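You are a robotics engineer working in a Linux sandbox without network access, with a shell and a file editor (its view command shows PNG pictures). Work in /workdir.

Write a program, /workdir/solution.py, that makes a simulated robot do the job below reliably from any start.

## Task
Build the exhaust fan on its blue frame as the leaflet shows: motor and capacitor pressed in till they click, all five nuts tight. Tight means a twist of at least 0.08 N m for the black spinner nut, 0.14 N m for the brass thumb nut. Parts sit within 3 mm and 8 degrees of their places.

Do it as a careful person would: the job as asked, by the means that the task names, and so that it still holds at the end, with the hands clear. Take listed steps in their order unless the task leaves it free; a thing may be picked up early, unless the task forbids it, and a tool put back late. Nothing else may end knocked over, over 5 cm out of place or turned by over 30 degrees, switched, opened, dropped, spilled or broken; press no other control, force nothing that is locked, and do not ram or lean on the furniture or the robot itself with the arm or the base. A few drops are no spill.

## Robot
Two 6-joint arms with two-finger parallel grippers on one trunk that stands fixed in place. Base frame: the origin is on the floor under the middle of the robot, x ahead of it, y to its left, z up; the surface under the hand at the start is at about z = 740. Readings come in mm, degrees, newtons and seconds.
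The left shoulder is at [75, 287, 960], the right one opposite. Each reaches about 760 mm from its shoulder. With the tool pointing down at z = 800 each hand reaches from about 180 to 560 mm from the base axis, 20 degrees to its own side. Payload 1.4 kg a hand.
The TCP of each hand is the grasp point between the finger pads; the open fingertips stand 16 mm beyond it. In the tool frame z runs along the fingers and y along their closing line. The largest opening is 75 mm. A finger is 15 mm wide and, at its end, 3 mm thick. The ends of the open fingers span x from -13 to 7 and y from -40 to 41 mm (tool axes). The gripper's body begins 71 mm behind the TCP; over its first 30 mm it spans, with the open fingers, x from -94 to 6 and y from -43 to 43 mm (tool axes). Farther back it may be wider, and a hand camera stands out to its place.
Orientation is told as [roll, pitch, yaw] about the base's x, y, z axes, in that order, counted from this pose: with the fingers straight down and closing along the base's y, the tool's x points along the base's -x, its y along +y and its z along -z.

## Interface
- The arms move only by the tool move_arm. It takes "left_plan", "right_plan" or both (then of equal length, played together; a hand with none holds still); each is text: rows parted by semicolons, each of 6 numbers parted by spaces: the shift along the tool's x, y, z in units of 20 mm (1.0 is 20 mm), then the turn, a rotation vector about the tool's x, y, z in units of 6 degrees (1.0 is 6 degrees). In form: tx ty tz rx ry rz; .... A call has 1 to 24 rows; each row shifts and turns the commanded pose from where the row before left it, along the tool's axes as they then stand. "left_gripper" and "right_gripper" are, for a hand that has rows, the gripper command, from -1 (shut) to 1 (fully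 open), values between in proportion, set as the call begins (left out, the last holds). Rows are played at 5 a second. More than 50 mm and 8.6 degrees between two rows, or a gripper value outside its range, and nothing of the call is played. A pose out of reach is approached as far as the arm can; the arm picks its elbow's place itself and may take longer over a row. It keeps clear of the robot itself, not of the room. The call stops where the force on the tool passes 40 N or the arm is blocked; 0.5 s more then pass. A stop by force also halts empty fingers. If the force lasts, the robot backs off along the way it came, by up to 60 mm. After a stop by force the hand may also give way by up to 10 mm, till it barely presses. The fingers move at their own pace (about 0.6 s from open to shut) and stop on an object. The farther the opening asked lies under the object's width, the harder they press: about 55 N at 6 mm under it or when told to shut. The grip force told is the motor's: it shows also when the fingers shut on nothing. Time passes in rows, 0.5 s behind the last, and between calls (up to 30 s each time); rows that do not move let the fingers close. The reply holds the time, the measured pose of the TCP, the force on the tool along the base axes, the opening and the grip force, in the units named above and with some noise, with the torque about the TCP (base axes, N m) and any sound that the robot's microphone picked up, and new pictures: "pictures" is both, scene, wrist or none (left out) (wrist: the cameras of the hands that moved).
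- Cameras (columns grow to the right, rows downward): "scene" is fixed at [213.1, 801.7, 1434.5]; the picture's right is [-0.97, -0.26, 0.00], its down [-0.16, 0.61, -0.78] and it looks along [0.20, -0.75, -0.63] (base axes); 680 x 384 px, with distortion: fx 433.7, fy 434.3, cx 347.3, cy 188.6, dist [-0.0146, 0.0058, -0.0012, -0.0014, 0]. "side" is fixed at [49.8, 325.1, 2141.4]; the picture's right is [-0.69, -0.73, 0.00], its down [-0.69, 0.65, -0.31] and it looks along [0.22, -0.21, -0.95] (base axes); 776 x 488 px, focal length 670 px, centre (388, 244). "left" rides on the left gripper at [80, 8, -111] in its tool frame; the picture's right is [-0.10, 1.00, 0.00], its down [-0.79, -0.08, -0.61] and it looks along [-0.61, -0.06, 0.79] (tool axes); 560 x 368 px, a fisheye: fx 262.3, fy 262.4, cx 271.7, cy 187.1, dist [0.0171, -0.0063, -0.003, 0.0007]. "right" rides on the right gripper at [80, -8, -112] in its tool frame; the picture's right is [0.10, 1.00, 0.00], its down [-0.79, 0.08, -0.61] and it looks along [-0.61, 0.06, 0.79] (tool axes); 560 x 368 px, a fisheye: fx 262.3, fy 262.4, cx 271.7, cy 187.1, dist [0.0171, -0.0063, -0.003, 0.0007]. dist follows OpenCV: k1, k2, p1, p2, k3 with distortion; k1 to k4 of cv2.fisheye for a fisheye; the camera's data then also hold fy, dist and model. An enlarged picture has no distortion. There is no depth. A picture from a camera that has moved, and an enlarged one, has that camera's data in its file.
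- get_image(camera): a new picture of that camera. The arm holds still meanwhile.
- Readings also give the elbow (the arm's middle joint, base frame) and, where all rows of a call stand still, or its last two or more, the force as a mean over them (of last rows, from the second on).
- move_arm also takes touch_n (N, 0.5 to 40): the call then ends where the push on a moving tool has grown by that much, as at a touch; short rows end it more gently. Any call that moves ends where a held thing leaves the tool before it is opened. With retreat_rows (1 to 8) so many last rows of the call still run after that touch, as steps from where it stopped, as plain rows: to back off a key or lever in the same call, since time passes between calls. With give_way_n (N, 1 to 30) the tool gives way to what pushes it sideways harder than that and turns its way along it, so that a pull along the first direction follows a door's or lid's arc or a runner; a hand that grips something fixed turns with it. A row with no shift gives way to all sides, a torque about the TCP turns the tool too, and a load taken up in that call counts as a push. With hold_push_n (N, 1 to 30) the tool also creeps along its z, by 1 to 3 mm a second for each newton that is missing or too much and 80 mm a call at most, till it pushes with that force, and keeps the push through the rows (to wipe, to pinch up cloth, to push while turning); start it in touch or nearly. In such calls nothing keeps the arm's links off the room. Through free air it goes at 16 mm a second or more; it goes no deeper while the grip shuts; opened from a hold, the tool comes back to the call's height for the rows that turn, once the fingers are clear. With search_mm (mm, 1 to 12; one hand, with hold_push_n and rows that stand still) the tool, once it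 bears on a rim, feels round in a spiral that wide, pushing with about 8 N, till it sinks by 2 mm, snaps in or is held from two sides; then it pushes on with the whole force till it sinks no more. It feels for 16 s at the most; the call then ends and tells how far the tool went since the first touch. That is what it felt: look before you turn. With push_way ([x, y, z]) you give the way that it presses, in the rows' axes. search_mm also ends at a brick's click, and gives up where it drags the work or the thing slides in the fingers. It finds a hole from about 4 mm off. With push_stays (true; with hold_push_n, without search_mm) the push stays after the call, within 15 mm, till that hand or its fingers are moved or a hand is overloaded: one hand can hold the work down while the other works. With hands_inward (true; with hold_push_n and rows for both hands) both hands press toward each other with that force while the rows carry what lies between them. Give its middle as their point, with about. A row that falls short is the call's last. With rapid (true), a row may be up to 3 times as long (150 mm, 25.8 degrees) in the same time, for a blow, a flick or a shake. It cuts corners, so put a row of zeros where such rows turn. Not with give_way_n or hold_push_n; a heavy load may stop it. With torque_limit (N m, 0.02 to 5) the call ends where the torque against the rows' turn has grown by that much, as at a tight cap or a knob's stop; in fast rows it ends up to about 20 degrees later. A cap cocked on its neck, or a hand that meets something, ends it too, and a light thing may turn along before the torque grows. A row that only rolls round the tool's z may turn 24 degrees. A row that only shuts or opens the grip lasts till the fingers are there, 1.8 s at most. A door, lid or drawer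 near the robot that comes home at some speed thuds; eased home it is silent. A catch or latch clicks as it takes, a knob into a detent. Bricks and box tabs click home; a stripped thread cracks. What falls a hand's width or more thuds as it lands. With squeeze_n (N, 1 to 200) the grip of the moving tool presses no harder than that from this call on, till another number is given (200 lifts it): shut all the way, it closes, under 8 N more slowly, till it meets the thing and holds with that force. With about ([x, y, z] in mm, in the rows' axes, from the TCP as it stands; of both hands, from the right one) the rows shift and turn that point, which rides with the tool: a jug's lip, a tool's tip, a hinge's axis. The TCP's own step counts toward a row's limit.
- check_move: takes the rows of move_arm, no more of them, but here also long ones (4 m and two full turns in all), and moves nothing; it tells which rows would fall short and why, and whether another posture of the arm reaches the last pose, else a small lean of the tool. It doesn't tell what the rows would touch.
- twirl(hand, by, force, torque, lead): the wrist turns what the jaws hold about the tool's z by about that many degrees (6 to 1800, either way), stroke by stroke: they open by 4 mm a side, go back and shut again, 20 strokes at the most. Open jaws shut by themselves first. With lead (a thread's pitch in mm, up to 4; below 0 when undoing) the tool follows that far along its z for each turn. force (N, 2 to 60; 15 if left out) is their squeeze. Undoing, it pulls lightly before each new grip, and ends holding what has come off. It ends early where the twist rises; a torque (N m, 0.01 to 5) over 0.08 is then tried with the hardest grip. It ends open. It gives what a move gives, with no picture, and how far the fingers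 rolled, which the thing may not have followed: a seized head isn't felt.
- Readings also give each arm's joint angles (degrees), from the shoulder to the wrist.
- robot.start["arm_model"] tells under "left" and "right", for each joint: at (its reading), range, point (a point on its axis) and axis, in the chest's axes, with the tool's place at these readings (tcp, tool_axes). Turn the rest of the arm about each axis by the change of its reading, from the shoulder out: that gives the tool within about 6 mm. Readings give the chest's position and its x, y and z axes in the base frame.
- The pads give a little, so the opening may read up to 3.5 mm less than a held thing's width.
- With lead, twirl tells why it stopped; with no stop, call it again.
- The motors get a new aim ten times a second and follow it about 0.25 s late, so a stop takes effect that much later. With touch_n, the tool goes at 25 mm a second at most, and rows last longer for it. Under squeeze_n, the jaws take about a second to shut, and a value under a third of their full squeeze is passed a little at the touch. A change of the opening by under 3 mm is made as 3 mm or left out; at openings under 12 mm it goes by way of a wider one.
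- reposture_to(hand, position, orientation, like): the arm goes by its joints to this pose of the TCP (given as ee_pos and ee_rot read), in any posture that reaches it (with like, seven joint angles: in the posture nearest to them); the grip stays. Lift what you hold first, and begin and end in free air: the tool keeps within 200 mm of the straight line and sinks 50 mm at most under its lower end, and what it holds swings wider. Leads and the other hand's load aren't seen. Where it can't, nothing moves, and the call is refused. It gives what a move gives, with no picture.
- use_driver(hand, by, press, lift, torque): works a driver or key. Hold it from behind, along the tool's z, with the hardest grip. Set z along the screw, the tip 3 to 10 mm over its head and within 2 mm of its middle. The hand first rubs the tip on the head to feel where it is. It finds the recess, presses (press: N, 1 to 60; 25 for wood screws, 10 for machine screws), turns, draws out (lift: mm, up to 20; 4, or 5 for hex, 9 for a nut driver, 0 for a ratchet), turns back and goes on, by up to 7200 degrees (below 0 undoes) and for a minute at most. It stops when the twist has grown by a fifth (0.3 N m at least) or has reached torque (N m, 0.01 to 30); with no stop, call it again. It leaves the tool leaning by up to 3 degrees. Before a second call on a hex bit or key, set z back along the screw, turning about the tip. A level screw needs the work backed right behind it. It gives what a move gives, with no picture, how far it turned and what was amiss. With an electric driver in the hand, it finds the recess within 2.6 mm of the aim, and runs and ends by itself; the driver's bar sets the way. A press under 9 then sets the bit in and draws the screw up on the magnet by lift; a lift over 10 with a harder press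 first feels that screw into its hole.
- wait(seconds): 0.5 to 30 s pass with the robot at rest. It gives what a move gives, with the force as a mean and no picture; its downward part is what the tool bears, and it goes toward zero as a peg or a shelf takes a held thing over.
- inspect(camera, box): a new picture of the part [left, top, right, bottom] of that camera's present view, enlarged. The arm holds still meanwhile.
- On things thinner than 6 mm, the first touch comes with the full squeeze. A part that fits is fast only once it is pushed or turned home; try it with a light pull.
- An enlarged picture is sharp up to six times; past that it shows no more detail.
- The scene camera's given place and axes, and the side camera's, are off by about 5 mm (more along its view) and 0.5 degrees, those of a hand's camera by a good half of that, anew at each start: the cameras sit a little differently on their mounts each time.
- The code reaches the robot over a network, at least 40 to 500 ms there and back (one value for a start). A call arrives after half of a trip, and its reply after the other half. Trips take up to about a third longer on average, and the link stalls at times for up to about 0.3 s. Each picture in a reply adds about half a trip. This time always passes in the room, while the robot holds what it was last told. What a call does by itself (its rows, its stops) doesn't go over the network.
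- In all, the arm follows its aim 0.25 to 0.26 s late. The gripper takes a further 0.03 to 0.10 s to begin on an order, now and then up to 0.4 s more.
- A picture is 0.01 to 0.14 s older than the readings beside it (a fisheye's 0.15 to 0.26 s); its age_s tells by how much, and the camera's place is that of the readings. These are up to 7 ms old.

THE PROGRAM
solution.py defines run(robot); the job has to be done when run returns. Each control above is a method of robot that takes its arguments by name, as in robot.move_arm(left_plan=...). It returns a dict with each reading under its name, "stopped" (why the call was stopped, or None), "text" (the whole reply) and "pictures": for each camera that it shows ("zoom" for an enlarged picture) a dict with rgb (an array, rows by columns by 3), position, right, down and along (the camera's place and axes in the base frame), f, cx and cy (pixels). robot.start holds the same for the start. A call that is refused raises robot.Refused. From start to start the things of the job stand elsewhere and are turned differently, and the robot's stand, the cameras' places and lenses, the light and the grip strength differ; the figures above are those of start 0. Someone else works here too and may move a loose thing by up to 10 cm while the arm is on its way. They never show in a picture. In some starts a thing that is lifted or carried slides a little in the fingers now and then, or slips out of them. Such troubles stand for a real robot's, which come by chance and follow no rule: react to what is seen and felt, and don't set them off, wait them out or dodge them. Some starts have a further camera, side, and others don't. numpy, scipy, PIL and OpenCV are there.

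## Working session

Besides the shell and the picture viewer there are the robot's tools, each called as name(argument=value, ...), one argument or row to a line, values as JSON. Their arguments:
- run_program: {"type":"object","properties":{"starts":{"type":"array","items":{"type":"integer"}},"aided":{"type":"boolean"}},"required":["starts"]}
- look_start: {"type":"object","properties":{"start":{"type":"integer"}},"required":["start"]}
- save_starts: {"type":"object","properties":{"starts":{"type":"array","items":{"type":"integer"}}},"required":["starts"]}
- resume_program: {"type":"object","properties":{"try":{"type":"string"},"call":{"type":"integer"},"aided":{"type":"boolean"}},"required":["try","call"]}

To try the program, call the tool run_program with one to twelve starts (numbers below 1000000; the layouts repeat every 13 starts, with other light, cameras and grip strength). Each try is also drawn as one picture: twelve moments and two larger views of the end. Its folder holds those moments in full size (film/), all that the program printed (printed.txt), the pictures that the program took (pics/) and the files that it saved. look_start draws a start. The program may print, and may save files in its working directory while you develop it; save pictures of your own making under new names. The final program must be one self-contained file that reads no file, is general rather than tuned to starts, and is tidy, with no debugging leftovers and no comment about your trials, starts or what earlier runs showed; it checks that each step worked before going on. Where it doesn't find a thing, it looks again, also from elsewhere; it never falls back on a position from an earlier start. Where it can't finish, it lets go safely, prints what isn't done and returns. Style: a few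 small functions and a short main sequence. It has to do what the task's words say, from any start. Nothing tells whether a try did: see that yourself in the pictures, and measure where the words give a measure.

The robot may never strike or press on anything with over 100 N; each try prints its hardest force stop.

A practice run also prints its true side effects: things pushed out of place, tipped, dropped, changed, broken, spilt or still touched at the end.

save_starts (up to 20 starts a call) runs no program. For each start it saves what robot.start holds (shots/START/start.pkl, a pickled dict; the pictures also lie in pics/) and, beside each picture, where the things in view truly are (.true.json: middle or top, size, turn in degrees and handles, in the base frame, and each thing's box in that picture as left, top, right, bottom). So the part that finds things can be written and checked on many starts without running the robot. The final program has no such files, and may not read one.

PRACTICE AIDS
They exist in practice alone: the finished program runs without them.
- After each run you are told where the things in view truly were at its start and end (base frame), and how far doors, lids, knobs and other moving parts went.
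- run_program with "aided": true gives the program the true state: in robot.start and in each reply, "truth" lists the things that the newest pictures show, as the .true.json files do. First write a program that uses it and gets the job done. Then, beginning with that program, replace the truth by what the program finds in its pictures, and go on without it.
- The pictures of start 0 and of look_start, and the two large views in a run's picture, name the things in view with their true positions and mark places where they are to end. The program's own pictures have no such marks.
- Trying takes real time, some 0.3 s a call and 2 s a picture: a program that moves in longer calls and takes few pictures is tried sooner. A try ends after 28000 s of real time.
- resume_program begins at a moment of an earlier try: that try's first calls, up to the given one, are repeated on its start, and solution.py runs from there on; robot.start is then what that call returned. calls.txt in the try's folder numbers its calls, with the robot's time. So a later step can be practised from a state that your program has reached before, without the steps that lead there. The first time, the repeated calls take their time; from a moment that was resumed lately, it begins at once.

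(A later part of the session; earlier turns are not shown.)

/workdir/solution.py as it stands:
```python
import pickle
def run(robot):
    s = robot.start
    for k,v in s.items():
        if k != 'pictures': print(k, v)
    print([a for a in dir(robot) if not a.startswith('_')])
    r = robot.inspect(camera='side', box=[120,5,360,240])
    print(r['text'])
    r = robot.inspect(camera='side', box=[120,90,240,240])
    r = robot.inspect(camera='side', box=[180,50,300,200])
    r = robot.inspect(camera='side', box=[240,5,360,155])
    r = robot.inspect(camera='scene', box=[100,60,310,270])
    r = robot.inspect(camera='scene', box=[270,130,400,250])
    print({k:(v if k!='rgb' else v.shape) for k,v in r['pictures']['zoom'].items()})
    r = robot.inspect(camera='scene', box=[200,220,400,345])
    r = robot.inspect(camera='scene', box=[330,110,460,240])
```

View /workdir/runs/002_start0/pics/001_zoom.png

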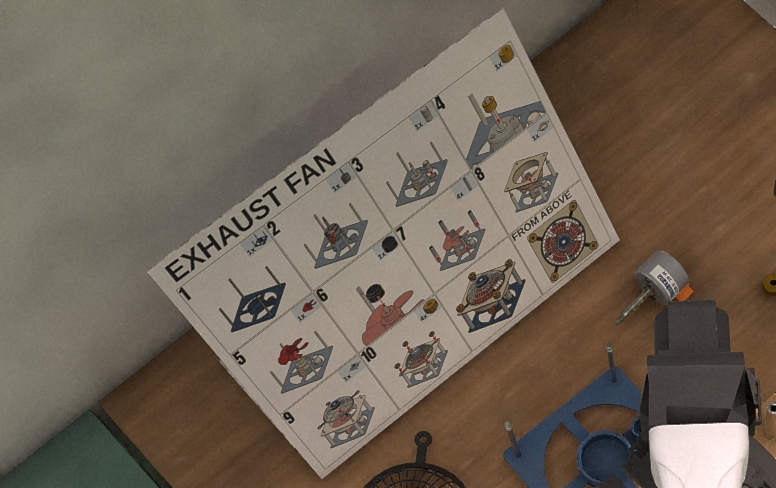

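View /workdir/runs/002_start0/pics/002_zoom.png

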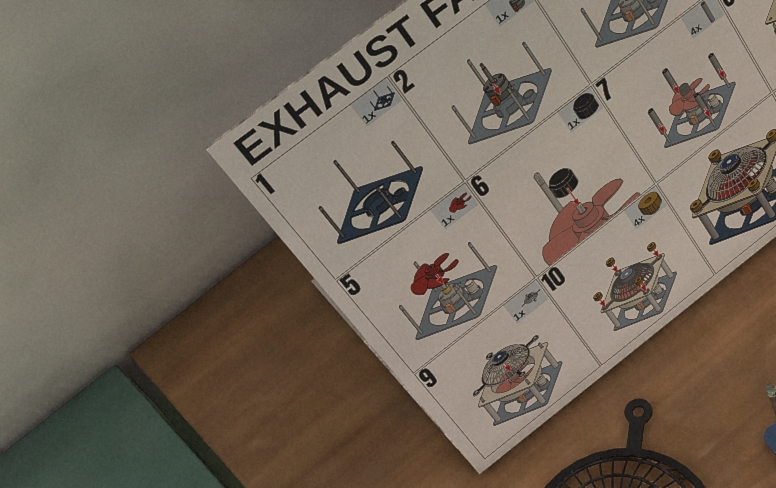

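View /workdir/runs/002_start0/pics/003_zoom.png

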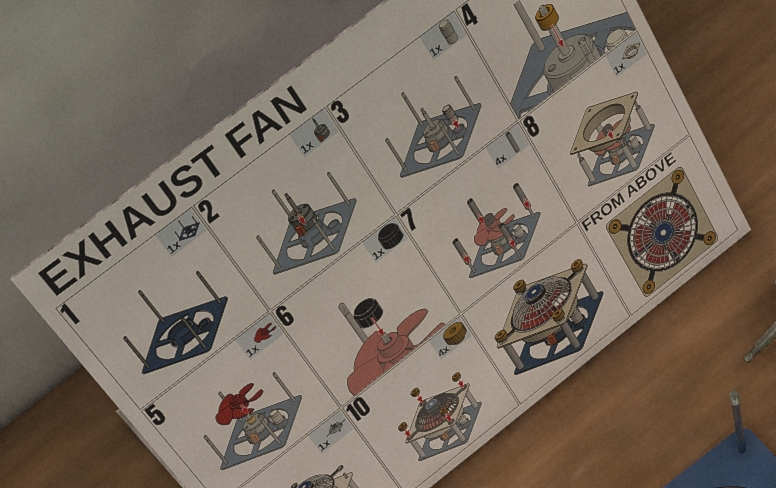

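View /workdir/runs/002_start0/pics/004_zoom.png

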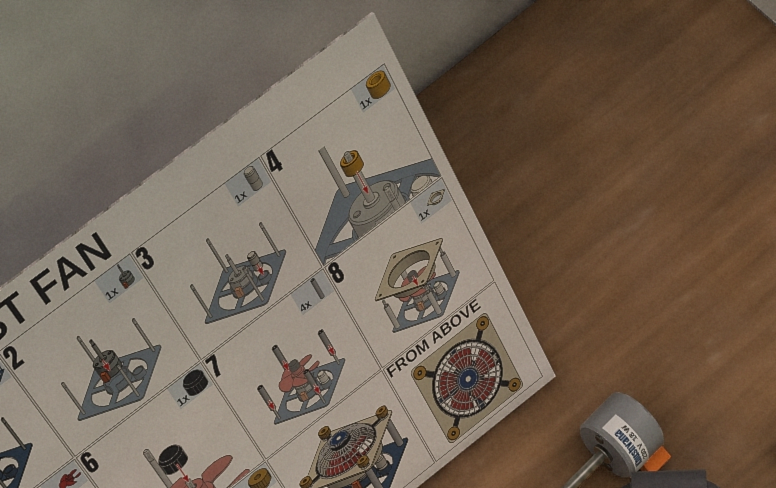

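View /workdir/runs/002_start0/pics/006_zoom.png

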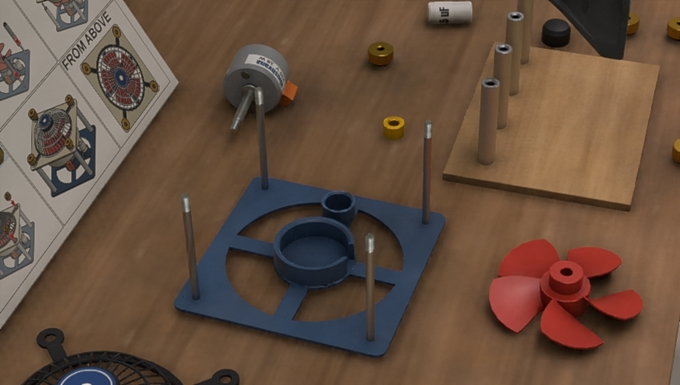

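View /workdir/runs/002_start0/pics/007_zoom.png

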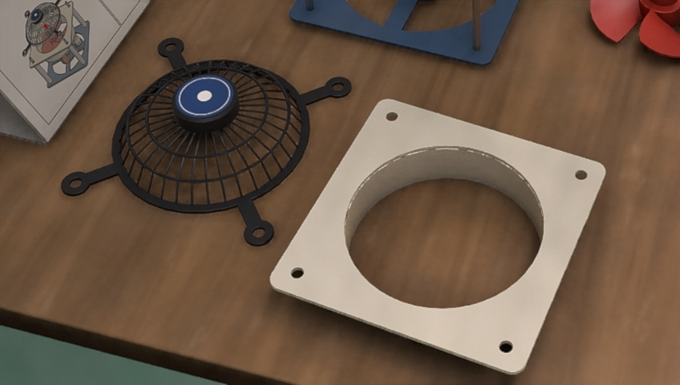

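View /workdir/runs/002_start0/pics/008_zoom.png

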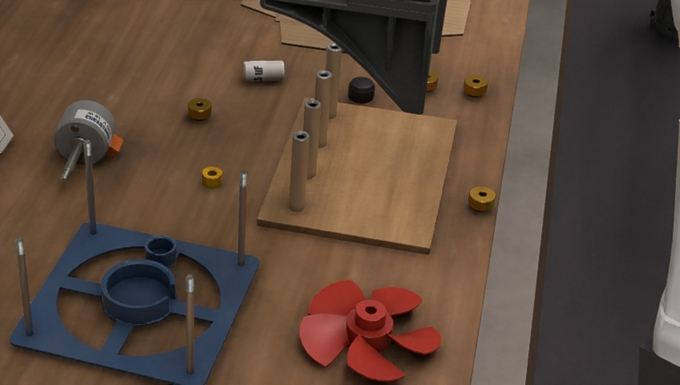

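```bash
cd /workdir; cat > /tmp/a.py <<'EOF'
import pickle, json, glob, numpy as np, cv2
for s in range(13):
    st = pickle.load(open(f'shots/{s}/start.pkl','rb'))
    print('==',s, list(st['pictures']), st['left_ee_pos'], st['right_ee_pos'], st['chest position'], st['pictures']['scene']['position'], st['pictures']['scene']['rgb'].shape, st['pictures']['left']['rgb'].shape, st['pictures']['left'].get('model'),st['pictures']['left']['f'])
    th = {}
    for f in glob.glob(f'shots/{s}/pics/*.true.json'):
        for t in json.load(open(f))['things']:
            th[(t['name'],tuple(t['centre']))]=t
    for k in sorted(th):
        t=th[k]; print('  ',t['name'],t['centre'],t['size'],t['yaw'],t['tilt'],t['foot_top_z'], {a:b for a,b in t.items() if a not in('name','centre','size','yaw','tilt','foot_top_z','box')} or '')
EOF
python3 /tmp/a.py
```

```text
== 0 ['scene', 'right', 'left', 'side'] [261.6, 85.6, 1019.0] [293.2, -160.8, 1024.4] [-0.1, 0.0, 960.0] [ 213.1  801.7 1434.5] (384, 680, 3) (368, 560, 3) fisheye 262.3
   black spinner nut [346.0, -288.0, 749.0] [26.0, 26.0, 18.0] -7.0 0 [740.0, 758.0] 
   blue exhaust fan frame [466.0, 63.0, 791.0] [160.0, 160.0, 101.0] -93.0 0 [740.0, 841.0] 
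   brass thumb nut [213.0, -138.0, 747.0] [22.0, 22.0, 15.0] -171.0 0 [740.0, 755.0] 
   brass thumb nut [238.0, -323.0, 747.0] [22.0, 22.0, 15.0] 77.0 0 [740.0, 755.0] 
   brass thumb nut [286.0, -319.0, 747.0] [22.0, 22.0, 15.0] -39.0 0 [740.0, 755.0] 
   brass thumb nut [490.0, -210.0, 747.0] [22.0, 22.0, 15.0] 107.0 0 [740.0, 755.0] 
   cream duct ring [375.0, 307.0, 756.0] [160.0, 160.0, 33.0] -96.0 0 [740.0, 773.0] 
   long spacer [368.0, -235.0, 786.0] [13.0, 13.0, 76.0] 90.0 0 [748.0, 824.0] 
   long spacer [368.0, -185.0, 786.0] [13.0, 13.0, 76.0] 90.0 0 [748.0, 824.0] 
   long spacer [368.0, -135.0, 786.0] [13.0, 13.0, 76.0] 90.0 0 [748.0, 824.0] 
   long spacer [368.0, -85.0, 786.0] [13.0, 13.0, 76.0] 90.0 0 [748.0, 824.0] 
   small black guard [557.0, 255.0, 759.0] [150.0, 150.0, 39.0] 178.0 0 [740.0, 779.0] 
   small grey motor [569.0, -94.0, 762.0] [50.0, 60.0, 92.0] -175.0 90 [724.0, 799.0] 
   small red rotor [282.0, 52.0, 755.0] [109.0, 109.0, 30.0] -121.0 0 [740.0, 770.0] 
   small round capacitor [447.0, -293.0, 750.0] [20.0, 20.0, 40.0] -71.0 90 [740.0, 760.0] 
   yellow shaft collar [451.0, -110.0, 746.0] [17.0, 17.0, 12.0] -125.0 0 [740.0, 752.0] 
== 1 ['scene', 'right', 'left', 'side'] [313.7, 243.5, 961.9] [316.9, -105.2, 962.7] [0.0, 0.1, 960.0] [ 534.2 -581.5 1405.7] (384, 680, 3) (368, 560, 3) fisheye 262.3
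   black spinner nut [471.0, -207.0, 749.0] [26.0, 26.0, 18.0] -49.0 0 [740.0, 758.0] 
   blue exhaust fan frame [456.0, 104.0, 791.0] [160.0, 160.0, 101.0] -90.0 0 [740.0, 841.0] 
   brass thumb nut [434.0, -47.0, 747.0] [22.0, 22.0, 15.0] -143.0 0 [740.0, 755.0] 
   brass thumb nut [482.0, -99.0, 747.0] [22.0, 22.0, 15.0] -166.0 0 [740.0, 755.0] 
   brass thumb nut [584.0, 146.0, 747.0] [22.0, 22.0, 15.0] 83.0 0 [740.0, 755.0] 
   brass thumb nut [631.0, -108.0, 747.0] [22.0, 22.0, 15.0] -42.0 0 [740.0, 755.0] 
   cream duct ring [307.0, 321.0, 756.0] [160.0, 160.0, 33.0] -90.0 0 [740.0, 773.0] 
   long spacer [351.0, -54.0, 786.0] [13.0, 13.0, 76.0] 92.0 0 [748.0, 824.0] 
   long spacer [352.0, -104.0, 786.0] [13.0, 13.0, 76.0] 92.0 0 [748.0, 824.0] 
   long spacer [354.0, -154.0, 786.0] [13.0, 13.0, 76.0] 92.0 0 [748.0, 824.0] 
   long spacer [356.0, -204.0, 786.0] [13.0, 13.0, 76.0] 92.0 0 [748.0, 824.0] 
   small black guard [508.0, 404.0, 759.0] [150.0, 150.0, 39.0] -166.0 0 [740.0, 779.0] 
   small grey motor [540.0, 235.0, 762.0] [50.0, 60.0, 92.0] -67.0 90 [724.0, 799.0] 
   small red rotor [286.0, 116.0, 755.0] [109.0, 109.0, 30.0] -6.0 0 [740.0, 770.0] 
   small round capacitor [556.0, -180.0, 750.0] [20.0, 20.0, 40.0] -55.0 90 [740.0, 760.0] 
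   yellow shaft collar [309.0, 25.0, 746.0] [17.0, 17.0, 12.0] 176.0 0 [740.0, 752.0] 
== 2 ['scene', 'right', 'left', 'side'] [260.9, 84.6, 992.7] [249.4, -473.3, 962.7] [0.1, -0.1, 960.1] [ 523.6 -752.3 1534.6] (384, 680, 3) (368, 560, 3) fisheye 262.3
   black spinner nut [375.0, -202.0, 757.0] [26.0, 26.0, 18.0] 94.0 0 [748.0, 766.0] 
   blue exhaust fan frame [584.0, 14.0, 791.0] [160.0, 160.0, 101.0] -168.0 0 [740.0, 841.0] 
   brass thumb nut [370.0, -148.0, 755.0] [22.0, 22.0, 15.0] 130.0 0 [748.0, 763.0] 
   brass thumb nut [473.0, 140.0, 747.0] [22.0, 22.0, 15.0] -92.0 0 [740.0, 755.0] 
   brass thumb nut [549.0, -349.0, 747.0] [22.0, 22.0, 15.0] -168.0 0 [740.0, 755.0] 
   brass thumb nut [659.0, -131.0, 747.0] [22.0, 22.0, 15.0] -158.0 0 [740.0, 755.0] 
   cream duct ring [386.0, 310.0, 756.0] [160.0, 160.0, 33.0] -50.0 0 [740.0, 773.0] 
   long spacer [468.0, -285.0, 786.0] [13.0, 13.0, 76.0] 90.0 0 [748.0, 824.0] 
   long spacer [468.0, -235.0, 786.0] [13.0, 13.0, 76.0] 90.0 0 [748.0, 824.0] 
   long spacer [468.0, -185.0, 786.0] [13.0, 13.0, 76.0] 90.0 0 [748.0, 824.0] 
   long spacer [468.0, -135.0, 786.0] [13.0, 13.0, 76.0] 90.0 0 [748.0, 824.0] 
   small black guard [682.0, 248.0, 759.0] [150.0, 150.0, 39.0] -101.0 0 [740.0, 779.0] 
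   small grey motor [673.0, -393.0, 762.0] [50.0, 60.0, 92.0] -91.0 90 [724.0, 799.0] 
   small red rotor [394.0, 12.0, 755.0] [109.0, 109.0, 30.0] 35.0 0 [740.0, 770.0] 
   small round capacitor [541.0, -269.0, 750.0] [20.0, 20.0, 40.0] 81.0 90 [740.0, 760.0] 
   yellow shaft collar [409.0, -356.0, 746.0] [17.0, 17.0, 12.0] 64.0 0 [740.0, 752.0] 
== 3 ['scene', 'right', 'left', 'side'] [332.2, 217.1, 962.1] [320.9, -95.9, 962.7] [0.0, 0.1, 960.0] [ 746.3  582.6 1516.1] (384, 680, 3) (368, 560, 3) fisheye 262.3
   black spinner nut [605.0, -59.0, 749.0] [26.0, 26.0, 18.0] -4.0 0 [740.0, 758.0] 
   blue exhaust fan frame [468.0, 115.0, 791.0] [160.0, 160.0, 101.0] -90.0 0 [740.0, 841.0] 
   brass thumb nut [263.0, -58.0, 755.0] [22.0, 22.0, 15.0] -179.0 0 [748.0, 763.0] 
   brass thumb nut [302.0, 39.0, 747.0] [22.0, 22.0, 15.0] -55.0 0 [740.0, 755.0] 
   brass thumb nut [460.0, -124.0, 747.0] [22.0, 22.0, 15.0] 1.0 0 [740.0, 755.0] 
   brass thumb nut [533.0, -140.0, 747.0] [22.0, 22.0, 15.0] -49.0 0 [740.0, 755.0] 
   cream duct ring [310.0, 339.0, 756.0] [160.0, 160.0, 33.0] -99.0 0 [740.0, 773.0] 
   long spacer [373.0, -66.0, 786.0] [13.0, 13.0, 76.0] 91.0 0 [748.0, 824.0] 
   long spacer [374.0, -116.0, 786.0] [13.0, 13.0, 76.0] 91.0 0 [748.0, 824.0] 
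   long spacer [375.0, -216.0, 786.0] [13.0, 13.0, 76.0] 91.0 0 [748.0, 824.0] 
   long spacer [375.0, -166.0, 786.0] [13.0, 13.0, 76.0] 91.0 0 [748.0, 824.0] 
   small black guard [526.0, 355.0, 759.0] [150.0, 150.0, 39.0] -175.0 0 [740.0, 779.0] 
   small grey motor [481.0, -28.0, 762.0] [50.0, 60.0, 92.0] 104.0 90 [724.0, 799.0] 
   small red rotor [296.0, 157.0, 755.0] [109.0, 109.0, 30.0] -65.0 0 [740.0, 770.0] 
   small round capacitor [595.0, 200.0, 750.0] [20.0, 20.0, 40.0] -161.0 90 [740.0, 760.0] 
   yellow shaft collar [469.0, -168.0, 746.0] [17.0, 17.0, 12.0] 163.0 0 [740.0, 752.0] 
== 4 ['scene', 'right', 'left', 'side'] [273.0, 29.9, 962.6] [287.3, -271.4, 962.0] [0.1, 0.2, 960.1] [-121.7 -932.1 1565.6] (384, 680, 3) (368, 560, 3) fisheye 262.3
   black spinner nut [638.0, -165.0, 749.0] [26.0, 26.0, 18.0] 99.0 0 [740.0, 758.0] 
   blue exhaust fan frame [521.0, -34.0, 791.0] [160.0, 160.0, 101.0] -91.0 0 [740.0, 841.0] 
   brass thumb nut [285.0, -176.0, 751.0] [22.0, 22.0, 15.0] -87.0 90 [736.0, 766.0] 
   brass thumb nut [456.0, -283.0, 750.0] [22.0, 22.0, 15.0] 138.0 52 [734.0, 767.0] 
   brass thumb nut [499.0, -354.0, 747.0] [22.0, 22.0, 15.0] -90.0 0 [740.0, 755.0] 
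   brass thumb nut [565.0, -284.0, 747.0] [22.0, 22.0, 15.0] 91.0 0 [740.0, 755.0] 
   cream duct ring [392.0, 157.0, 756.0] [160.0, 160.0, 33.0] -94.0 0 [740.0, 773.0] 
   long spacer [418.0, -335.0, 786.0] [13.0, 13.0, 76.0] 90.0 0 [748.0, 824.0] 
   long spacer [418.0, -285.0, 786.0] [13.0, 13.0, 76.0] 90.0 0 [748.0, 824.0] 
   long spacer [418.0, -235.0, 786.0] [13.0, 13.0, 76.0] 90.0 0 [748.0, 824.0] 
   long spacer [418.0, -185.0, 786.0] [13.0, 13.0, 76.0] 90.0 0 [748.0, 824.0] 
   small black guard [598.0, 176.0, 759.0] [150.0, 150.0, 39.0] -1.0 0 [740.0, 779.0] 
   small grey motor [520.0, -200.0, 762.0] [50.0, 60.0, 92.0] -42.0 90 [724.0, 799.0] 
   small red rotor [334.0, -19.0, 755.0] [109.0, 109.0, 30.0] -22.0 0 [740.0, 770.0] 
   small round capacitor [694.0, -295.0, 750.0] [20.0, 20.0, 40.0] -148.0 90 [740.0, 760.0] 
   yellow shaft collar [265.0, -224.0, 746.0] [17.0, 17.0, 12.0] -147.0 0 [740.0, 752.0] 
== 5 ['scene', 'right', 'left', 'side'] [301.3, 144.9, 1027.5] [320.4, -94.4, 963.9] [0.0, -0.1, 959.9] [  55.2 -943.4 1518. ] (384, 680, 3) (368, 560, 3) fisheye 262.3
   black spinner nut [503.0, -74.0, 749.0] [26.0, 26.0, 18.0] -29.0 0 [740.0, 758.0] 
   blue exhaust fan frame [573.0, 98.0, 791.0] [160.0, 160.0, 101.0] -88.0 0 [740.0, 841.0] 
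   brass thumb nut [310.0, -42.0, 755.0] [22.0, 22.0, 15.0] -44.0 0 [748.0, 763.0] 
   brass thumb nut [324.0, 30.0, 755.0] [22.0, 22.0, 15.0] 69.0 0 [748.0, 763.0] 
   brass thumb nut [504.0, -232.0, 747.0] [22.0, 22.0, 15.0] -126.0 0 [740.0, 755.0] 
   brass thumb nut [530.0, -295.0, 747.0] [22.0, 22.0, 15.0] -151.0 0 [740.0, 755.0] 
   cream duct ring [377.0, 337.0, 756.0] [160.0, 160.0, 33.0] -176.0 0 [740.0, 773.0] 
   long spacer [397.0, 18.0, 786.0] [13.0, 13.0, 76.0] 95.0 0 [748.0, 824.0] 
   long spacer [402.0, -32.0, 786.0] [13.0, 13.0, 76.0] 95.0 0 [748.0, 824.0] 
   long spacer [406.0, -82.0, 786.0] [13.0, 13.0, 76.0] 95.0 0 [748.0, 824.0] 
   long spacer [410.0, -131.0, 786.0] [13.0, 13.0, 76.0] 95.0 0 [748.0, 824.0] 
   small black guard [582.0, 344.0, 759.0] [150.0, 150.0, 39.0] -105.0 0 [740.0, 779.0] 
   small grey motor [606.0, -101.0, 762.0] [50.0, 60.0, 92.0] -137.0 90 [724.0, 799.0] 
   small red rotor [340.0, 130.0, 755.0] [109.0, 109.0, 30.0] 174.0 0 [740.0, 770.0] 
   small round capacitor [485.0, -17.0, 750.0] [20.0, 20.0, 40.0] 82.0 90 [740.0, 760.0] 
   yellow shaft collar [495.0, -161.0, 746.0] [17.0, 17.0, 12.0] -15.0 0 [740.0, 752.0] 
== 6 ['scene', 'right', 'left', 'side'] [318.4, 99.4, 962.8] [332.1, -213.4, 995.5] [-0.0, -0.1, 959.9] [ 569.4 -623.6 1509.8] (384, 680, 3) (368, 560, 3) fisheye 262.3
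   black spinner nut [574.0, -317.0, 749.0] [26.0, 26.0, 18.0] 63.0 0 [740.0, 758.0] 
   blue exhaust fan frame [560.0, 68.0, 791.0] [160.0, 160.0, 101.0] -77.0 0 [740.0, 841.0] 
   brass thumb nut [310.0, -287.0, 747.0] [22.0, 22.0, 15.0] 56.0 0 [740.0, 755.0] 
   brass thumb nut [503.0, -194.0, 747.0] [22.0, 22.0, 15.0] -9.0 0 [740.0, 755.0] 
   brass thumb nut [522.0, -254.0, 747.0] [22.0, 22.0, 15.0] 19.0 0 [740.0, 755.0] 
   brass thumb nut [631.0, -118.0, 747.0] [22.0, 22.0, 15.0] -53.0 0 [740.0, 755.0] 
   cream duct ring [346.0, 373.0, 756.0] [160.0, 160.0, 33.0] 124.0 0 [740.0, 773.0] 
   long spacer [400.0, -224.0, 786.0] [13.0, 13.0, 76.0] 88.0 0 [748.0, 824.0] 
   long spacer [401.0, -174.0, 786.0] [13.0, 13.0, 76.0] 88.0 0 [748.0, 824.0] 
   long spacer [403.0, -124.0, 786.0] [13.0, 13.0, 76.0] 88.0 0 [748.0, 824.0] 
   long spacer [405.0, -74.0, 786.0] [13.0, 13.0, 76.0] 88.0 0 [748.0, 824.0] 
   small black guard [590.0, 363.0, 759.0] [150.0, 150.0, 39.0] -134.0 0 [740.0, 779.0] 
   small grey motor [642.0, -226.0, 762.0] [50.0, 60.0, 92.0] -103.0 90 [724.0, 799.0] 
   small red rotor [354.0, 50.0, 755.0] [109.0, 109.0, 30.0] -151.0 0 [740.0, 770.0] 
   small round capacitor [468.0, -266.0, 750.0] [20.0, 20.0, 40.0] 100.0 90 [740.0, 760.0] 
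   yellow shaft collar [297.0, -76.0, 754.0] [17.0, 17.0, 12.0] -176.0 0 [748.0, 760.0] 
== 7 ['scene', 'right', 'left', 'side'] [255.3, 95.4, 1009.7] [311.7, -120.9, 999.0] [0.0, -0.2, 959.8] [ 731.4  908.2 1795.8] (384, 680, 3) (368, 560, 3) fisheye 262.3
   black spinner nut [463.0, -206.0, 749.0] [26.0, 26.0, 18.0] 110.0 0 [740.0, 758.0] 
   blue exhaust fan frame [546.0, 68.0, 791.0] [160.0, 160.0, 101.0] -175.0 0 [740.0, 841.0] 
   brass thumb nut [232.0, -217.0, 747.0] [22.0, 22.0, 15.0] -11.0 0 [740.0, 755.0] 
   brass thumb nut [392.0, -13.0, 747.0] [22.0, 22.0, 15.0] -123.0 0 [740.0, 755.0] 
   brass thumb nut [445.0, -72.0, 747.0] [22.0, 22.0, 15.0] 54.0 0 [740.0, 755.0] 
   brass thumb nut [551.0, -276.0, 747.0] [22.0, 22.0, 15.0] 97.0 0 [740.0, 755.0] 
   cream duct ring [299.0, 235.0, 756.0] [160.0, 160.0, 33.0] -102.0 0 [740.0, 773.0] 
   long spacer [368.0, -285.0, 786.0] [13.0, 13.0, 76.0] 90.0 0 [748.0, 824.0] 
   long spacer [368.0, -235.0, 786.0] [13.0, 13.0, 76.0] 90.0 0 [748.0, 824.0] 
   long spacer [368.0, -185.0, 786.0] [13.0, 13.0, 76.0] 90.0 0 [748.0, 824.0] 
   long spacer [368.0, -135.0, 786.0] [13.0, 13.0, 76.0] 90.0 0 [748.0, 824.0] 
   small black guard [537.0, 312.0, 759.0] [150.0, 150.0, 39.0] 152.0 0 [740.0, 779.0] 
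   small grey motor [575.0, -89.0, 762.0] [50.0, 60.0, 92.0] -95.0 90 [724.0, 799.0] 
   small red rotor [286.0, 26.0, 755.0] [109.0, 109.0, 30.0] -78.0 0 [740.0, 770.0] 
   small round capacitor [608.0, -304.0, 750.0] [20.0, 20.0, 40.0] -32.0 90 [740.0, 760.0] 
   yellow shaft collar [278.0, -67.0, 746.0] [17.0, 17.0, 12.0] -161.0 0 [740.0, 752.0] 
== 8 ['scene', 'right', 'left', 'side'] [355.0, 175.8, 962.7] [313.2, -118.4, 962.6] [0.0, 0.0, 960.0] [ 102.2 -649.1 1343.6] (384, 680, 3) (368, 560, 3) fisheye 262.3
   black spinner nut [324.0, -60.0, 757.0] [26.0, 26.0, 18.0] 137.0 0 [748.0, 766.0] 
   blue exhaust fan frame [462.0, 103.0, 791.0] [160.0, 160.0, 101.0] -96.0 0 [740.0, 841.0] 
   brass thumb nut [243.0, 17.0, 747.0] [22.0, 22.0, 15.0] 50.0 0 [740.0, 755.0] 
   brass thumb nut [384.0, -265.0, 747.0] [22.0, 22.0, 15.0] 55.0 0 [740.0, 755.0] 
   brass thumb nut [479.0, -193.0, 747.0] [22.0, 22.0, 15.0] 94.0 0 [740.0, 755.0] 
   brass thumb nut [649.0, -188.0, 747.0] [22.0, 22.0, 15.0] -97.0 0 [740.0, 755.0] 
   cream duct ring [312.0, 366.0, 756.0] [160.0, 160.0, 33.0] -90.0 0 [740.0, 773.0] 
   long spacer [368.0, -185.0, 786.0] [13.0, 13.0, 76.0] 90.0 0 [748.0, 824.0] 
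   long spacer [368.0, -135.0, 786.0] [13.0, 13.0, 76.0] 90.0 0 [748.0, 824.0] 
   long spacer [368.0, -85.0, 786.0] [13.0, 13.0, 76.0] 90.0 0 [748.0, 824.0] 
   long spacer [368.0, -35.0, 786.0] [13.0, 13.0, 76.0] 90.0 0 [748.0, 824.0] 
   small black guard [528.0, 327.0, 759.0] [150.0, 150.0, 39.0] -45.0 0 [740.0, 779.0] 
   small grey motor [476.0, -65.0, 762.0] [50.0, 60.0, 92.0] -86.0 90 [724.0, 799.0] 
   small red rotor [282.0, 164.0, 755.0] [109.0, 109.0, 30.0] 60.0 0 [740.0, 770.0] 
   small round capacitor [599.0, 41.0, 750.0] [20.0, 20.0, 40.0] -64.0 90 [740.0, 760.0] 
   yellow shaft collar [289.0, 15.0, 746.0] [17.0, 17.0, 12.0] 103.0 0 [740.0, 752.0] 
== 9 ['scene', 'right', 'left', 'side'] [343.7, 194.2, 962.5] [317.0, -106.0, 963.0] [0.0, 0.1, 960.1] [ 759.7 -255.2 1595.6] (384, 680, 3) (368, 560, 3) fisheye 262.3
   black spinner nut [410.0, -246.0, 749.0] [26.0, 26.0, 18.0] -137.0 0 [740.0, 758.0] 
   blue exhaust fan frame [503.0, 143.0, 791.0] [160.0, 160.0, 101.0] -81.0 0 [740.0, 841.0] 
   brass thumb nut [235.0, -170.0, 747.0] [22.0, 22.0, 15.0] -178.0 0 [740.0, 755.0] 
   brass thumb nut [295.0, -138.0, 755.0] [22.0, 22.0, 15.0] 8.0 0 [748.0, 763.0] 
   brass thumb nut [457.0, -123.0, 747.0] [22.0, 22.0, 15.0] -177.0 0 [740.0, 755.0] 
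   brass thumb nut [499.0, -13.0, 747.0] [22.0, 22.0, 15.0] -108.0 0 [740.0, 755.0] 
   cream duct ring [326.0, 343.0, 756.0] [160.0, 160.0, 33.0] 81.0 0 [740.0, 773.0] 
   long spacer [368.0, -185.0, 786.0] [13.0, 13.0, 76.0] 90.0 0 [748.0, 824.0] 
   long spacer [368.0, -135.0, 786.0] [13.0, 13.0, 76.0] 90.0 0 [748.0, 824.0] 
   long spacer [368.0, -85.0, 786.0] [13.0, 13.0, 76.0] 90.0 0 [748.0, 824.0] 
   long spacer [368.0, -35.0, 786.0] [13.0, 13.0, 76.0] 90.0 0 [748.0, 824.0] 
   small black guard [550.0, 386.0, 759.0] [150.0, 150.0, 39.0] -120.0 0 [740.0, 779.0] 
   small grey motor [577.0, -34.0, 762.0] [50.0, 60.0, 92.0] -151.0 90 [724.0, 799.0] 
   small red rotor [314.0, 130.0, 755.0] [109.0, 109.0, 30.0] 102.0 0 [740.0, 770.0] 
   small round capacitor [532.0, -75.0, 750.0] [20.0, 20.0, 40.0] -21.0 90 [740.0, 760.0] 
   yellow shaft collar [462.0, -62.0, 746.0] [17.0, 17.0, 12.0] -167.0 0 [740.0, 752.0] 
== 10 ['scene', 'right', 'left', 'side'] [293.2, 266.1, 963.2] [301.7, -383.8, 960.1] [0.2, -0.1, 959.9] [ 728.9  617.8 1594.4] (384, 680, 3) (368, 560, 3) fisheye 262.3
   black spinner nut [393.0, -225.0, 749.0] [26.0, 26.0, 18.0] 43.0 0 [740.0, 758.0] 
   blue exhaust fan frame [447.0, 184.0, 791.0] [160.0, 160.0, 101.0] 4.0 0 [740.0, 841.0] 
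   brass thumb nut [262.0, -224.0, 747.0] [22.0, 22.0, 15.0] -155.0 0 [740.0, 755.0] 
   brass thumb nut [318.0, 285.0, 747.0] [22.0, 22.0, 15.0] -98.0 0 [740.0, 755.0] 
   brass thumb nut [342.0, 30.0, 755.0] [22.0, 22.0, 15.0] -104.0 0 [748.0, 763.0] 
   brass thumb nut [504.0, -179.0, 747.0] [22.0, 22.0, 15.0] 57.0 0 [740.0, 755.0] 
   cream duct ring [322.0, 415.0, 756.0] [160.0, 160.0, 33.0] -17.0 0 [740.0, 773.0] 
   long spacer [378.0, -128.0, 786.0] [13.0, 13.0, 76.0] 88.0 0 [748.0, 824.0] 
   long spacer [379.0, -78.0, 786.0] [13.0, 13.0, 76.0] 88.0 0 [748.0, 824.0] 
   long spacer [381.0, -28.0, 786.0] [13.0, 13.0, 76.0] 88.0 0 [748.0, 824.0] 
   long spacer [382.0, 22.0, 786.0] [13.0, 13.0, 76.0] 88.0 0 [748.0, 824.0] 
   small black guard [520.0, 365.0, 759.0] [150.0, 150.0, 39.0] -95.0 0 [740.0, 779.0] 
   small grey motor [463.0, -58.0, 762.0] [50.0, 60.0, 92.0] 151.0 90 [724.0, 799.0] 
   small red rotor [237.0, 156.0, 755.0] [109.0, 109.0, 30.0] 112.0 0 [740.0, 770.0] 
   small round capacitor [578.0, -94.0, 750.0] [20.0, 20.0, 40.0] -124.0 90 [740.0, 760.0] 
   yellow shaft collar [267.0, 264.0, 746.0] [17.0, 17.0, 12.0] -94.0 0 [740.0, 752.0] 
== 11 ['scene', 'right', 'left', 'side'] [307.3, 130.6, 962.3] [354.5, -175.0, 962.5] [-0.0, 0.0, 960.0] [  -8.5 1111.9 1581.5] (384, 680, 3) (368, 560, 3) fisheye 262.3
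   black spinner nut [449.0, -133.0, 749.0] [26.0, 26.0, 18.0] 55.0 0 [740.0, 758.0] 
   blue exhaust fan frame [471.0, 65.0, 791.0] [160.0, 160.0, 101.0] -88.0 0 [740.0, 841.0] 
   brass thumb nut [258.0, -297.0, 747.0] [22.0, 22.0, 15.0] 163.0 0 [740.0, 755.0] 
   brass thumb nut [540.0, -200.0, 747.0] [22.0, 22.0, 15.0] -141.0 0 [740.0, 755.0] 
   brass thumb nut [585.0, 98.0, 747.0] [22.0, 22.0, 15.0] -32.0 0 [740.0, 755.0] 
   brass thumb nut [597.0, -27.0, 747.0] [22.0, 22.0, 15.0] -50.0 0 [740.0, 755.0] 
   cream duct ring [295.0, 302.0, 756.0] [160.0, 160.0, 33.0] 99.0 0 [740.0, 773.0] 
   long spacer [368.0, -235.0, 786.0] [13.0, 13.0, 76.0] 90.0 0 [748.0, 824.0] 
   long spacer [368.0, -185.0, 786.0] [13.0, 13.0, 76.0] 90.0 0 [748.0, 824.0] 
   long spacer [368.0, -135.0, 786.0] [13.0, 13.0, 76.0] 90.0 0 [748.0, 824.0] 
   long spacer [368.0, -85.0, 786.0] [13.0, 13.0, 76.0] 90.0 0 [748.0, 824.0] 
   small black guard [511.0, 274.0, 759.0] [150.0, 150.0, 39.0] 89.0 0 [740.0, 779.0] 
   small grey motor [659.0, -282.0, 762.0] [50.0, 60.0, 92.0] -38.0 90 [724.0, 799.0] 
   small red rotor [268.0, 86.0, 755.0] [109.0, 109.0, 30.0] 141.0 0 [740.0, 770.0] 
   small round capacitor [316.0, -325.0, 750.0] [20.0, 20.0, 40.0] 64.0 90 [740.0, 760.0] 
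   yellow shaft collar [250.0, -31.0, 746.0] [17.0, 17.0, 12.0] -175.0 0 [740.0, 752.0] 
== 12 ['scene', 'right', 'left', 'side'] [268.4, 60.5, 962.4] [221.9, -499.2, 994.3] [0.0, -0.0, 960.0] [ 593.8 -757.8 1532.7] (384, 680, 3) (368, 560, 3) fisheye 262.3
   black spinner nut [547.0, -278.0, 749.0] [26.0, 26.0, 18.0] -174.0 0 [740.0, 758.0] 
   blue exhaust fan frame [528.0, 42.0, 791.0] [160.0, 160.0, 101.0] -86.0 0 [740.0, 841.0] 
   brass thumb nut [321.0, -365.0, 747.0] [22.0, 22.0, 15.0] 51.0 0 [740.0, 755.0] 
   brass thumb nut [346.0, -237.0, 755.0] [22.0, 22.0, 15.0] 76.0 0 [748.0, 763.0] 
   brass thumb nut [597.0, -76.0, 747.0] [22.0, 22.0, 15.0] -142.0 0 [740.0, 755.0] 
   brass thumb nut [722.0, -220.0, 747.0] [22.0, 22.0, 15.0] 177.0 0 [740.0, 755.0] 
   cream duct ring [374.0, 242.0, 756.0] [160.0, 160.0, 33.0] -103.0 0 [740.0, 773.0] 
   long spacer [418.0, -285.0, 786.0] [13.0, 13.0, 76.0] 90.0 0 [748.0, 824.0] 
   long spacer [418.0, -235.0, 786.0] [13.0, 13.0, 76.0] 90.0 0 [748.0, 824.0] 
   long spacer [418.0, -185.0, 786.0] [13.0, 13.0, 76.0] 90.0 0 [748.0, 824.0] 
   long spacer [418.0, -135.0, 786.0] [13.0, 13.0, 76.0] 90.0 0 [748.0, 824.0] 
   small black guard [580.0, 295.0, 759.0] [150.0, 150.0, 39.0] 19.0 0 [740.0, 779.0] 
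   small grey motor [522.0, -166.0, 762.0] [50.0, 60.0, 92.0] 152.0 90 [724.0, 799.0] 
   small red rotor [330.0, 35.0, 755.0] [109.0, 109.0, 30.0] 18.0 0 [740.0, 770.0] 
   small round capacitor [295.0, -69.0, 750.0] [20.0, 20.0, 40.0] 4.0 90 [740.0, 760.0] 
   yellow shaft collar [305.0, -217.0, 754.0] [17.0, 17.0, 12.0] 20.0 0 [748.0, 760.0] 
```

```bash
cd /workdir; cat > /tmp/a.py <<'EOF'
import pickle, json, glob, numpy as np, cv2
ims=[];sd=[]
for s in range(13):
    st = pickle.load(open(f'shots/{s}/start.pkl','rb'))
    im=st['pictures']['scene']['rgb'][:,:,::-1].copy(); cv2.putText(im,str(s),(5,25),0,0.8,(0,255,255),2); ims.append(im)
    im=st['pictures']['side']['rgb'][:,:,::-1].copy(); cv2.putText(im,str(s),(5,25),0,0.8,(0,255,255),2); sd.append(im); print(im.shape, st['pictures']['side']['position'])
import os
os.makedirs('v',exist_ok=True)
cv2.imwrite('v/sc1.png',np.vstack([np.hstack(ims[1+2*i:3+2*i]) for i in range(3)]))
cv2.imwrite('v/sc2.png',np.vstack([np.hstack(ims[7+2*i:9+2*i]) for i in range(3)]))
cv2.imwrite('v/sd1.png',np.vstack([np.hstack(sd[1+2*i:3+2*i]) for i in range(3)]))
cv2.imwrite('v/sd2.png',np.vstack([np.hstack(sd[7+2*i:9+2*i]) for i in range(3)]))
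EOF
python3 /tmp/a.py
```

```text
(488, 776, 3) [  49.8  325.1 2141.4]
(488, 776, 3) [  52.7  332.7 2102.6]
(488, 776, 3) [ 223.5  -52.1 1848.1]
(488, 776, 3) [ 192.2  338.9 1725. ]
(488, 776, 3) [ 264.7  164.9 1745.9]
(488, 776, 3) [ 608.4  221.9 2123.9]
(488, 776, 3) [ -24.7  297.6 2103. ]
(488, 776, 3) [  87.3   11.1 1817.4]
(488, 776, 3) [ 616.4  -30.  1767.8]
(488, 776, 3) [  -9.    39.3 2077.5]
(488, 776, 3) [  91.1 -114.4 1808. ]
(488, 776, 3) [ 183.2   90.2 1877.9]
(488, 776, 3) [ 152.3   13.1 1827.5]
```

View /workdir/v/sc1.png

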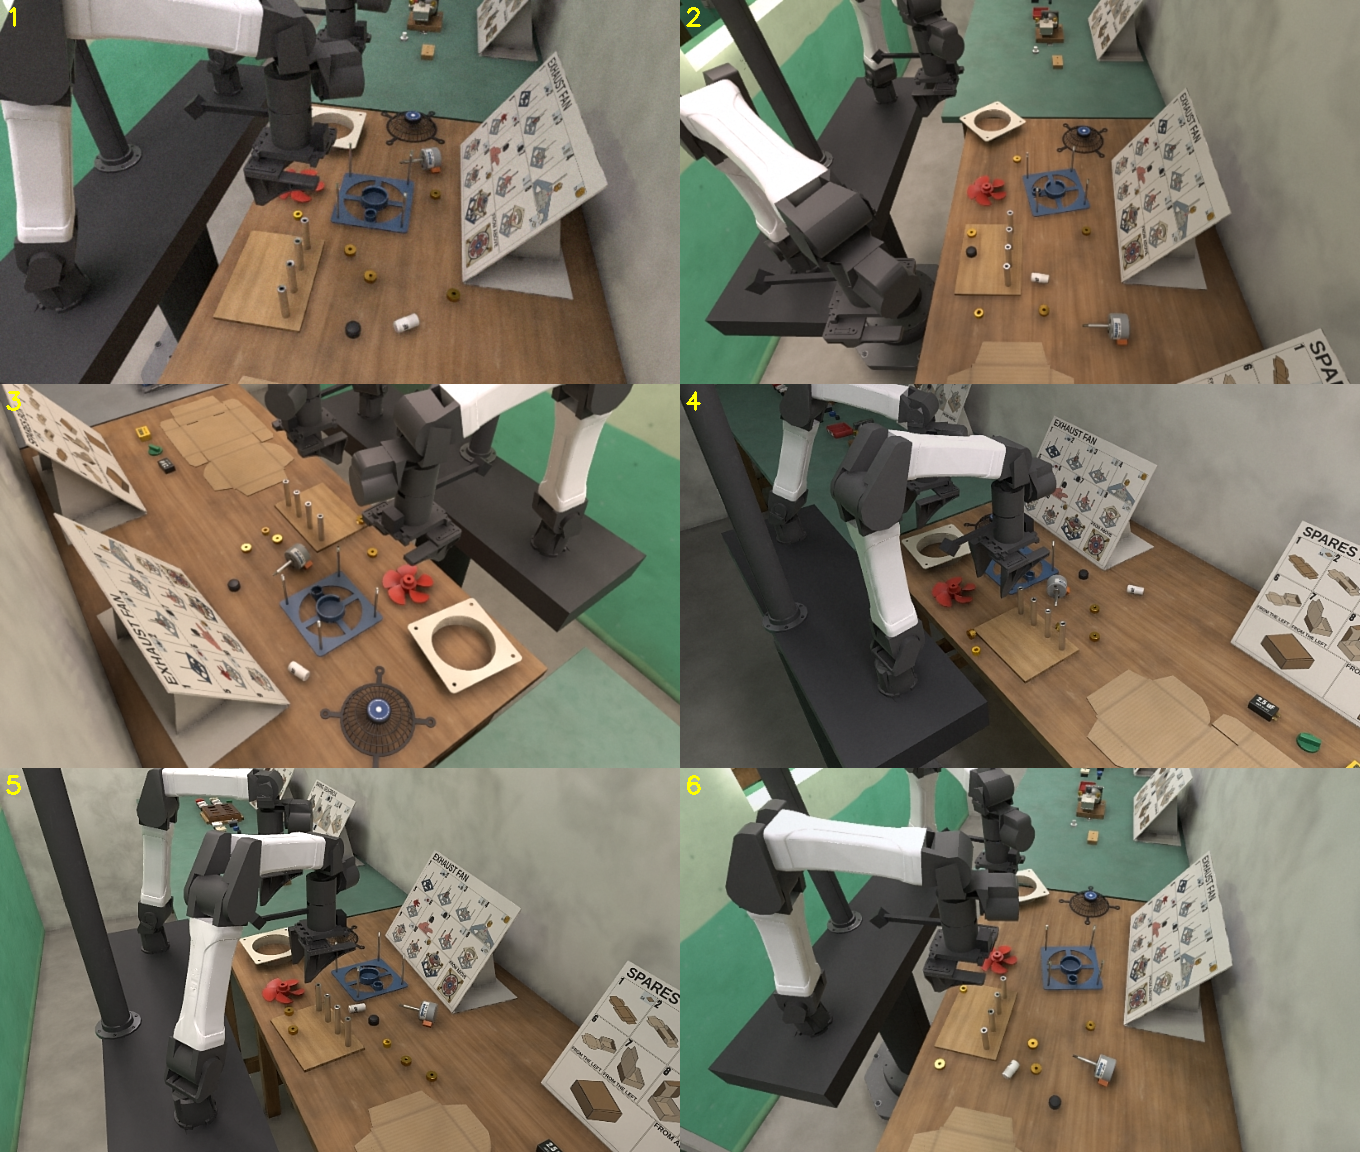

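View /workdir/v/sc2.png

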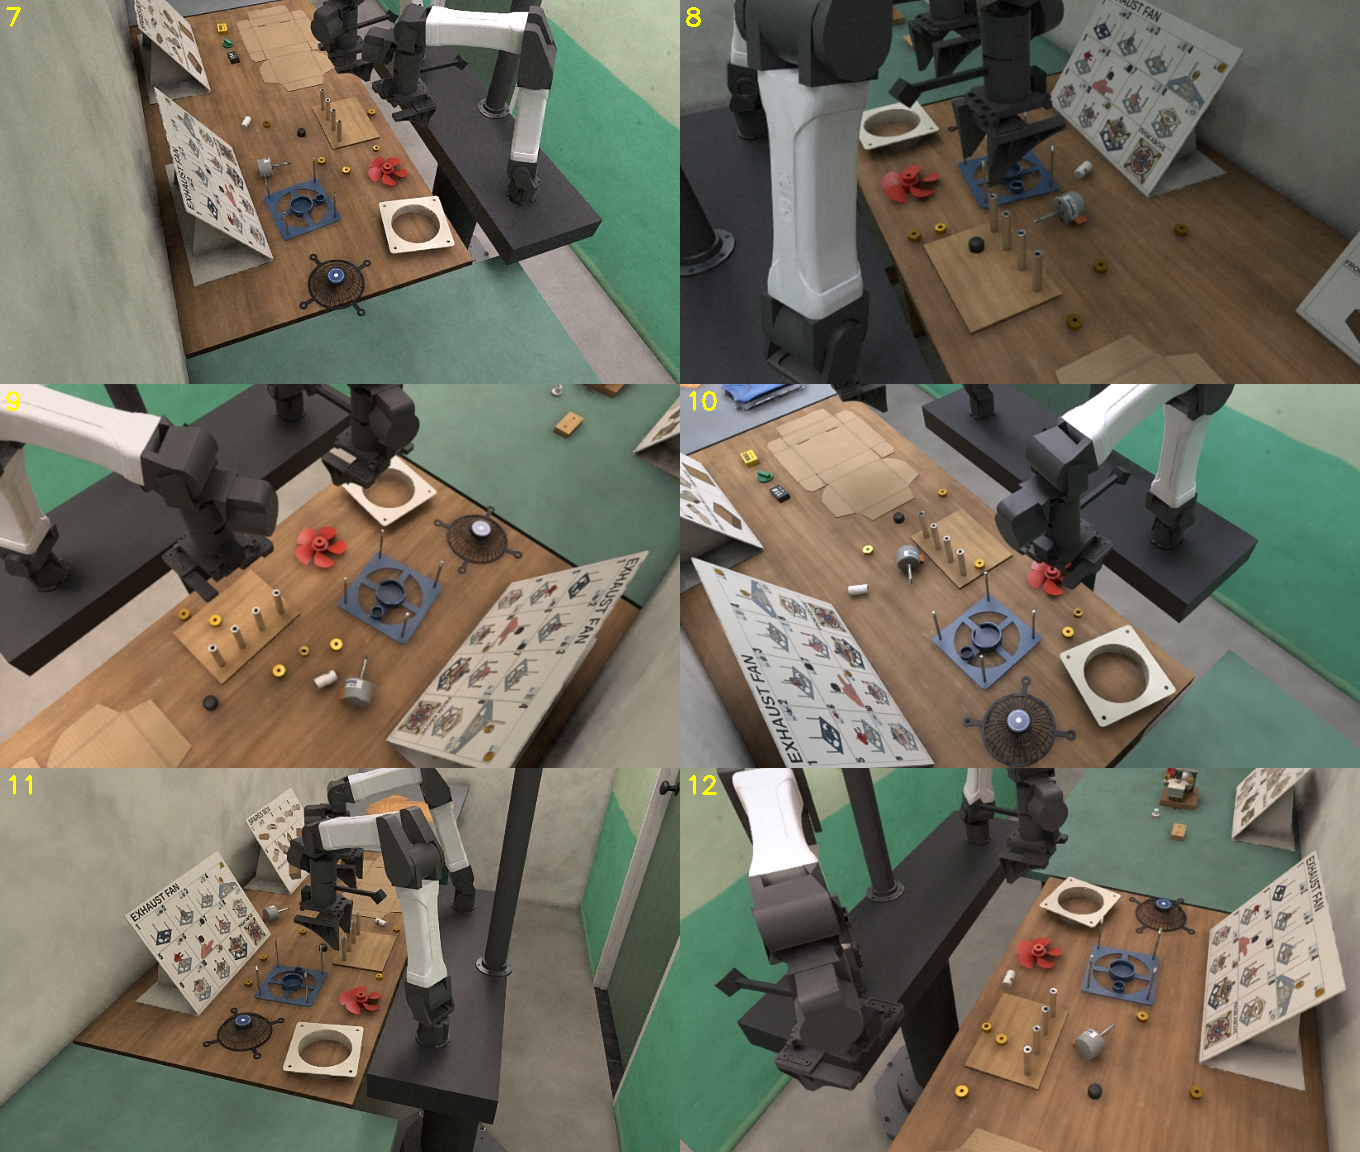

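```bash
mkdir -p /workdir/dev; cd /workdir; cat > dev/base0.py <<'EOF'
import pickle, numpy as np
from scipy.spatial.transform import Rotation as Rot
R0 = np.diag([-1.,1,-1])
def rv(v): return Rot.from_rotvec(np.radians(v)).as_matrix()
def vr(R): return np.degrees(Rot.from_matrix(R).as_rotvec())
def T_(p,R):
    T=np.eye(4); T[:3,:3]=R; T[:3,3]=p; return T
def rpy(r): return Rot.from_euler('xyz',r,degrees=True).as_matrix()@R0
def meas(r,h): return T_(r[h+'_ee_pos'],rpy(r[h+'_ee_rot']))
def tool(p,yaw=0,pitch=0,roll=0): return T_(p,rpy([roll,pitch,yaw]))
LOG=[]
class Bot:
    def __init__(s,robot):
        s.r=robot; s.last=robot.start; s.cmd={h:meas(robot.start,h) for h in('left','right')}
    def call(s,name,**k):
        r=getattr(s.r,name)(**k); 
        if 'left_ee_pos' in r: s.last=r
        LOG.append((name,k,{h:s.cmd[h].copy() for h in s.cmd},r)); return r
    def rows(s,h,T,step=30,turn=8,n=None):
        A=s.cmd[h]; d=T[:3,3]-A[:3,3]; w=vr(A[:3,:3].T@T[:3,:3])
        n=n or int(max(1,np.ceil(np.linalg.norm(d)/step),np.ceil(np.linalg.norm(w)/turn)))
        out=[]
        for i in range(n):
            R=A[:3,:3]@rv(w*i/n)
            out.append(np.r_[R.T@d/n/20,w/n/6])
        return out
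    def go(s,h,T,grip=None,step=30,turn=8,still=0,n=None,**k):
        rows=s.rows(h,T,step,turn,n)+[np.zeros(6)]*still
        s.cmd[h]=T.copy()
        while rows:
            kk=dict(k); kk[h+'_plan']=';'.join(' '.join('%.5f'%x for x in r) for r in rows[:24]); rows=rows[24:]
            if grip is not None: kk[h+'_gripper']=grip
            r=s.call('move_arm',**kk)
            if r['stopped']: print('STOPPED',r['stopped']); break
        M=meas(r,h)
        print(h,'t',r['clock'],'cmd',T[:3,3].round(1),'err',(M[:3,3]-T[:3,3]).round(1),vr(M[:3,:3]@T[:3,:3].T).round(1),'q',r[h+'_joint angles'],'F',r[h+'_ft_force'],'w',r[h+'_width'])
        return r
def dump(): pickle.dump(LOG,open('log.pkl','wb'))
EOF
cat dev/base0.py > solution.py; cat >> solution.py <<'EOF'
def run(robot):
    b=Bot(robot)
    r=b.go('right',tool([250,-330,1000],0)); print(r['text'])
    r=b.go('left',tool([420,80,930],-30),still=2)
    r=b.call('get_image',camera='left'); print(r['text'])
    b.call('inspect',camera='left',box=[180,60,380,200])
    for i in range(4):
        b.go('left',b.cmd['left'],still=1)
    for i in range(8):
        T=b.cmd['left'].copy(); T[1,3]+=1; b.go('left',T)
    for i in range(12):
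        T=b.cmd['left'].copy(); T[1,3]-=1; b.go('left',T)
    for i in range(8):
        T=b.cmd['left'].copy(); T[2,3]+=1; b.go('left',T)
    for i in range(12):
        T=b.cmd['left'].copy(); T[2,3]-=1; b.go('left',T)
    r=b.go('left',tool([500,63,900],-30,-25),still=2)
    b.call('get_image',camera='left')
    b.call('inspect',camera='left',box=[180,60,380,200])
    b.call('inspect',camera='scene',box=[230,50,420,250])
    r=b.go('left',tool([520,63,950],-10,-45),still=2)
    b.call('get_image',camera='left')
    print(b.call('check_move',left_plan='0 0 10 0 0 0')['text'])
    dump()
EOF
```

```text
(no output)
```

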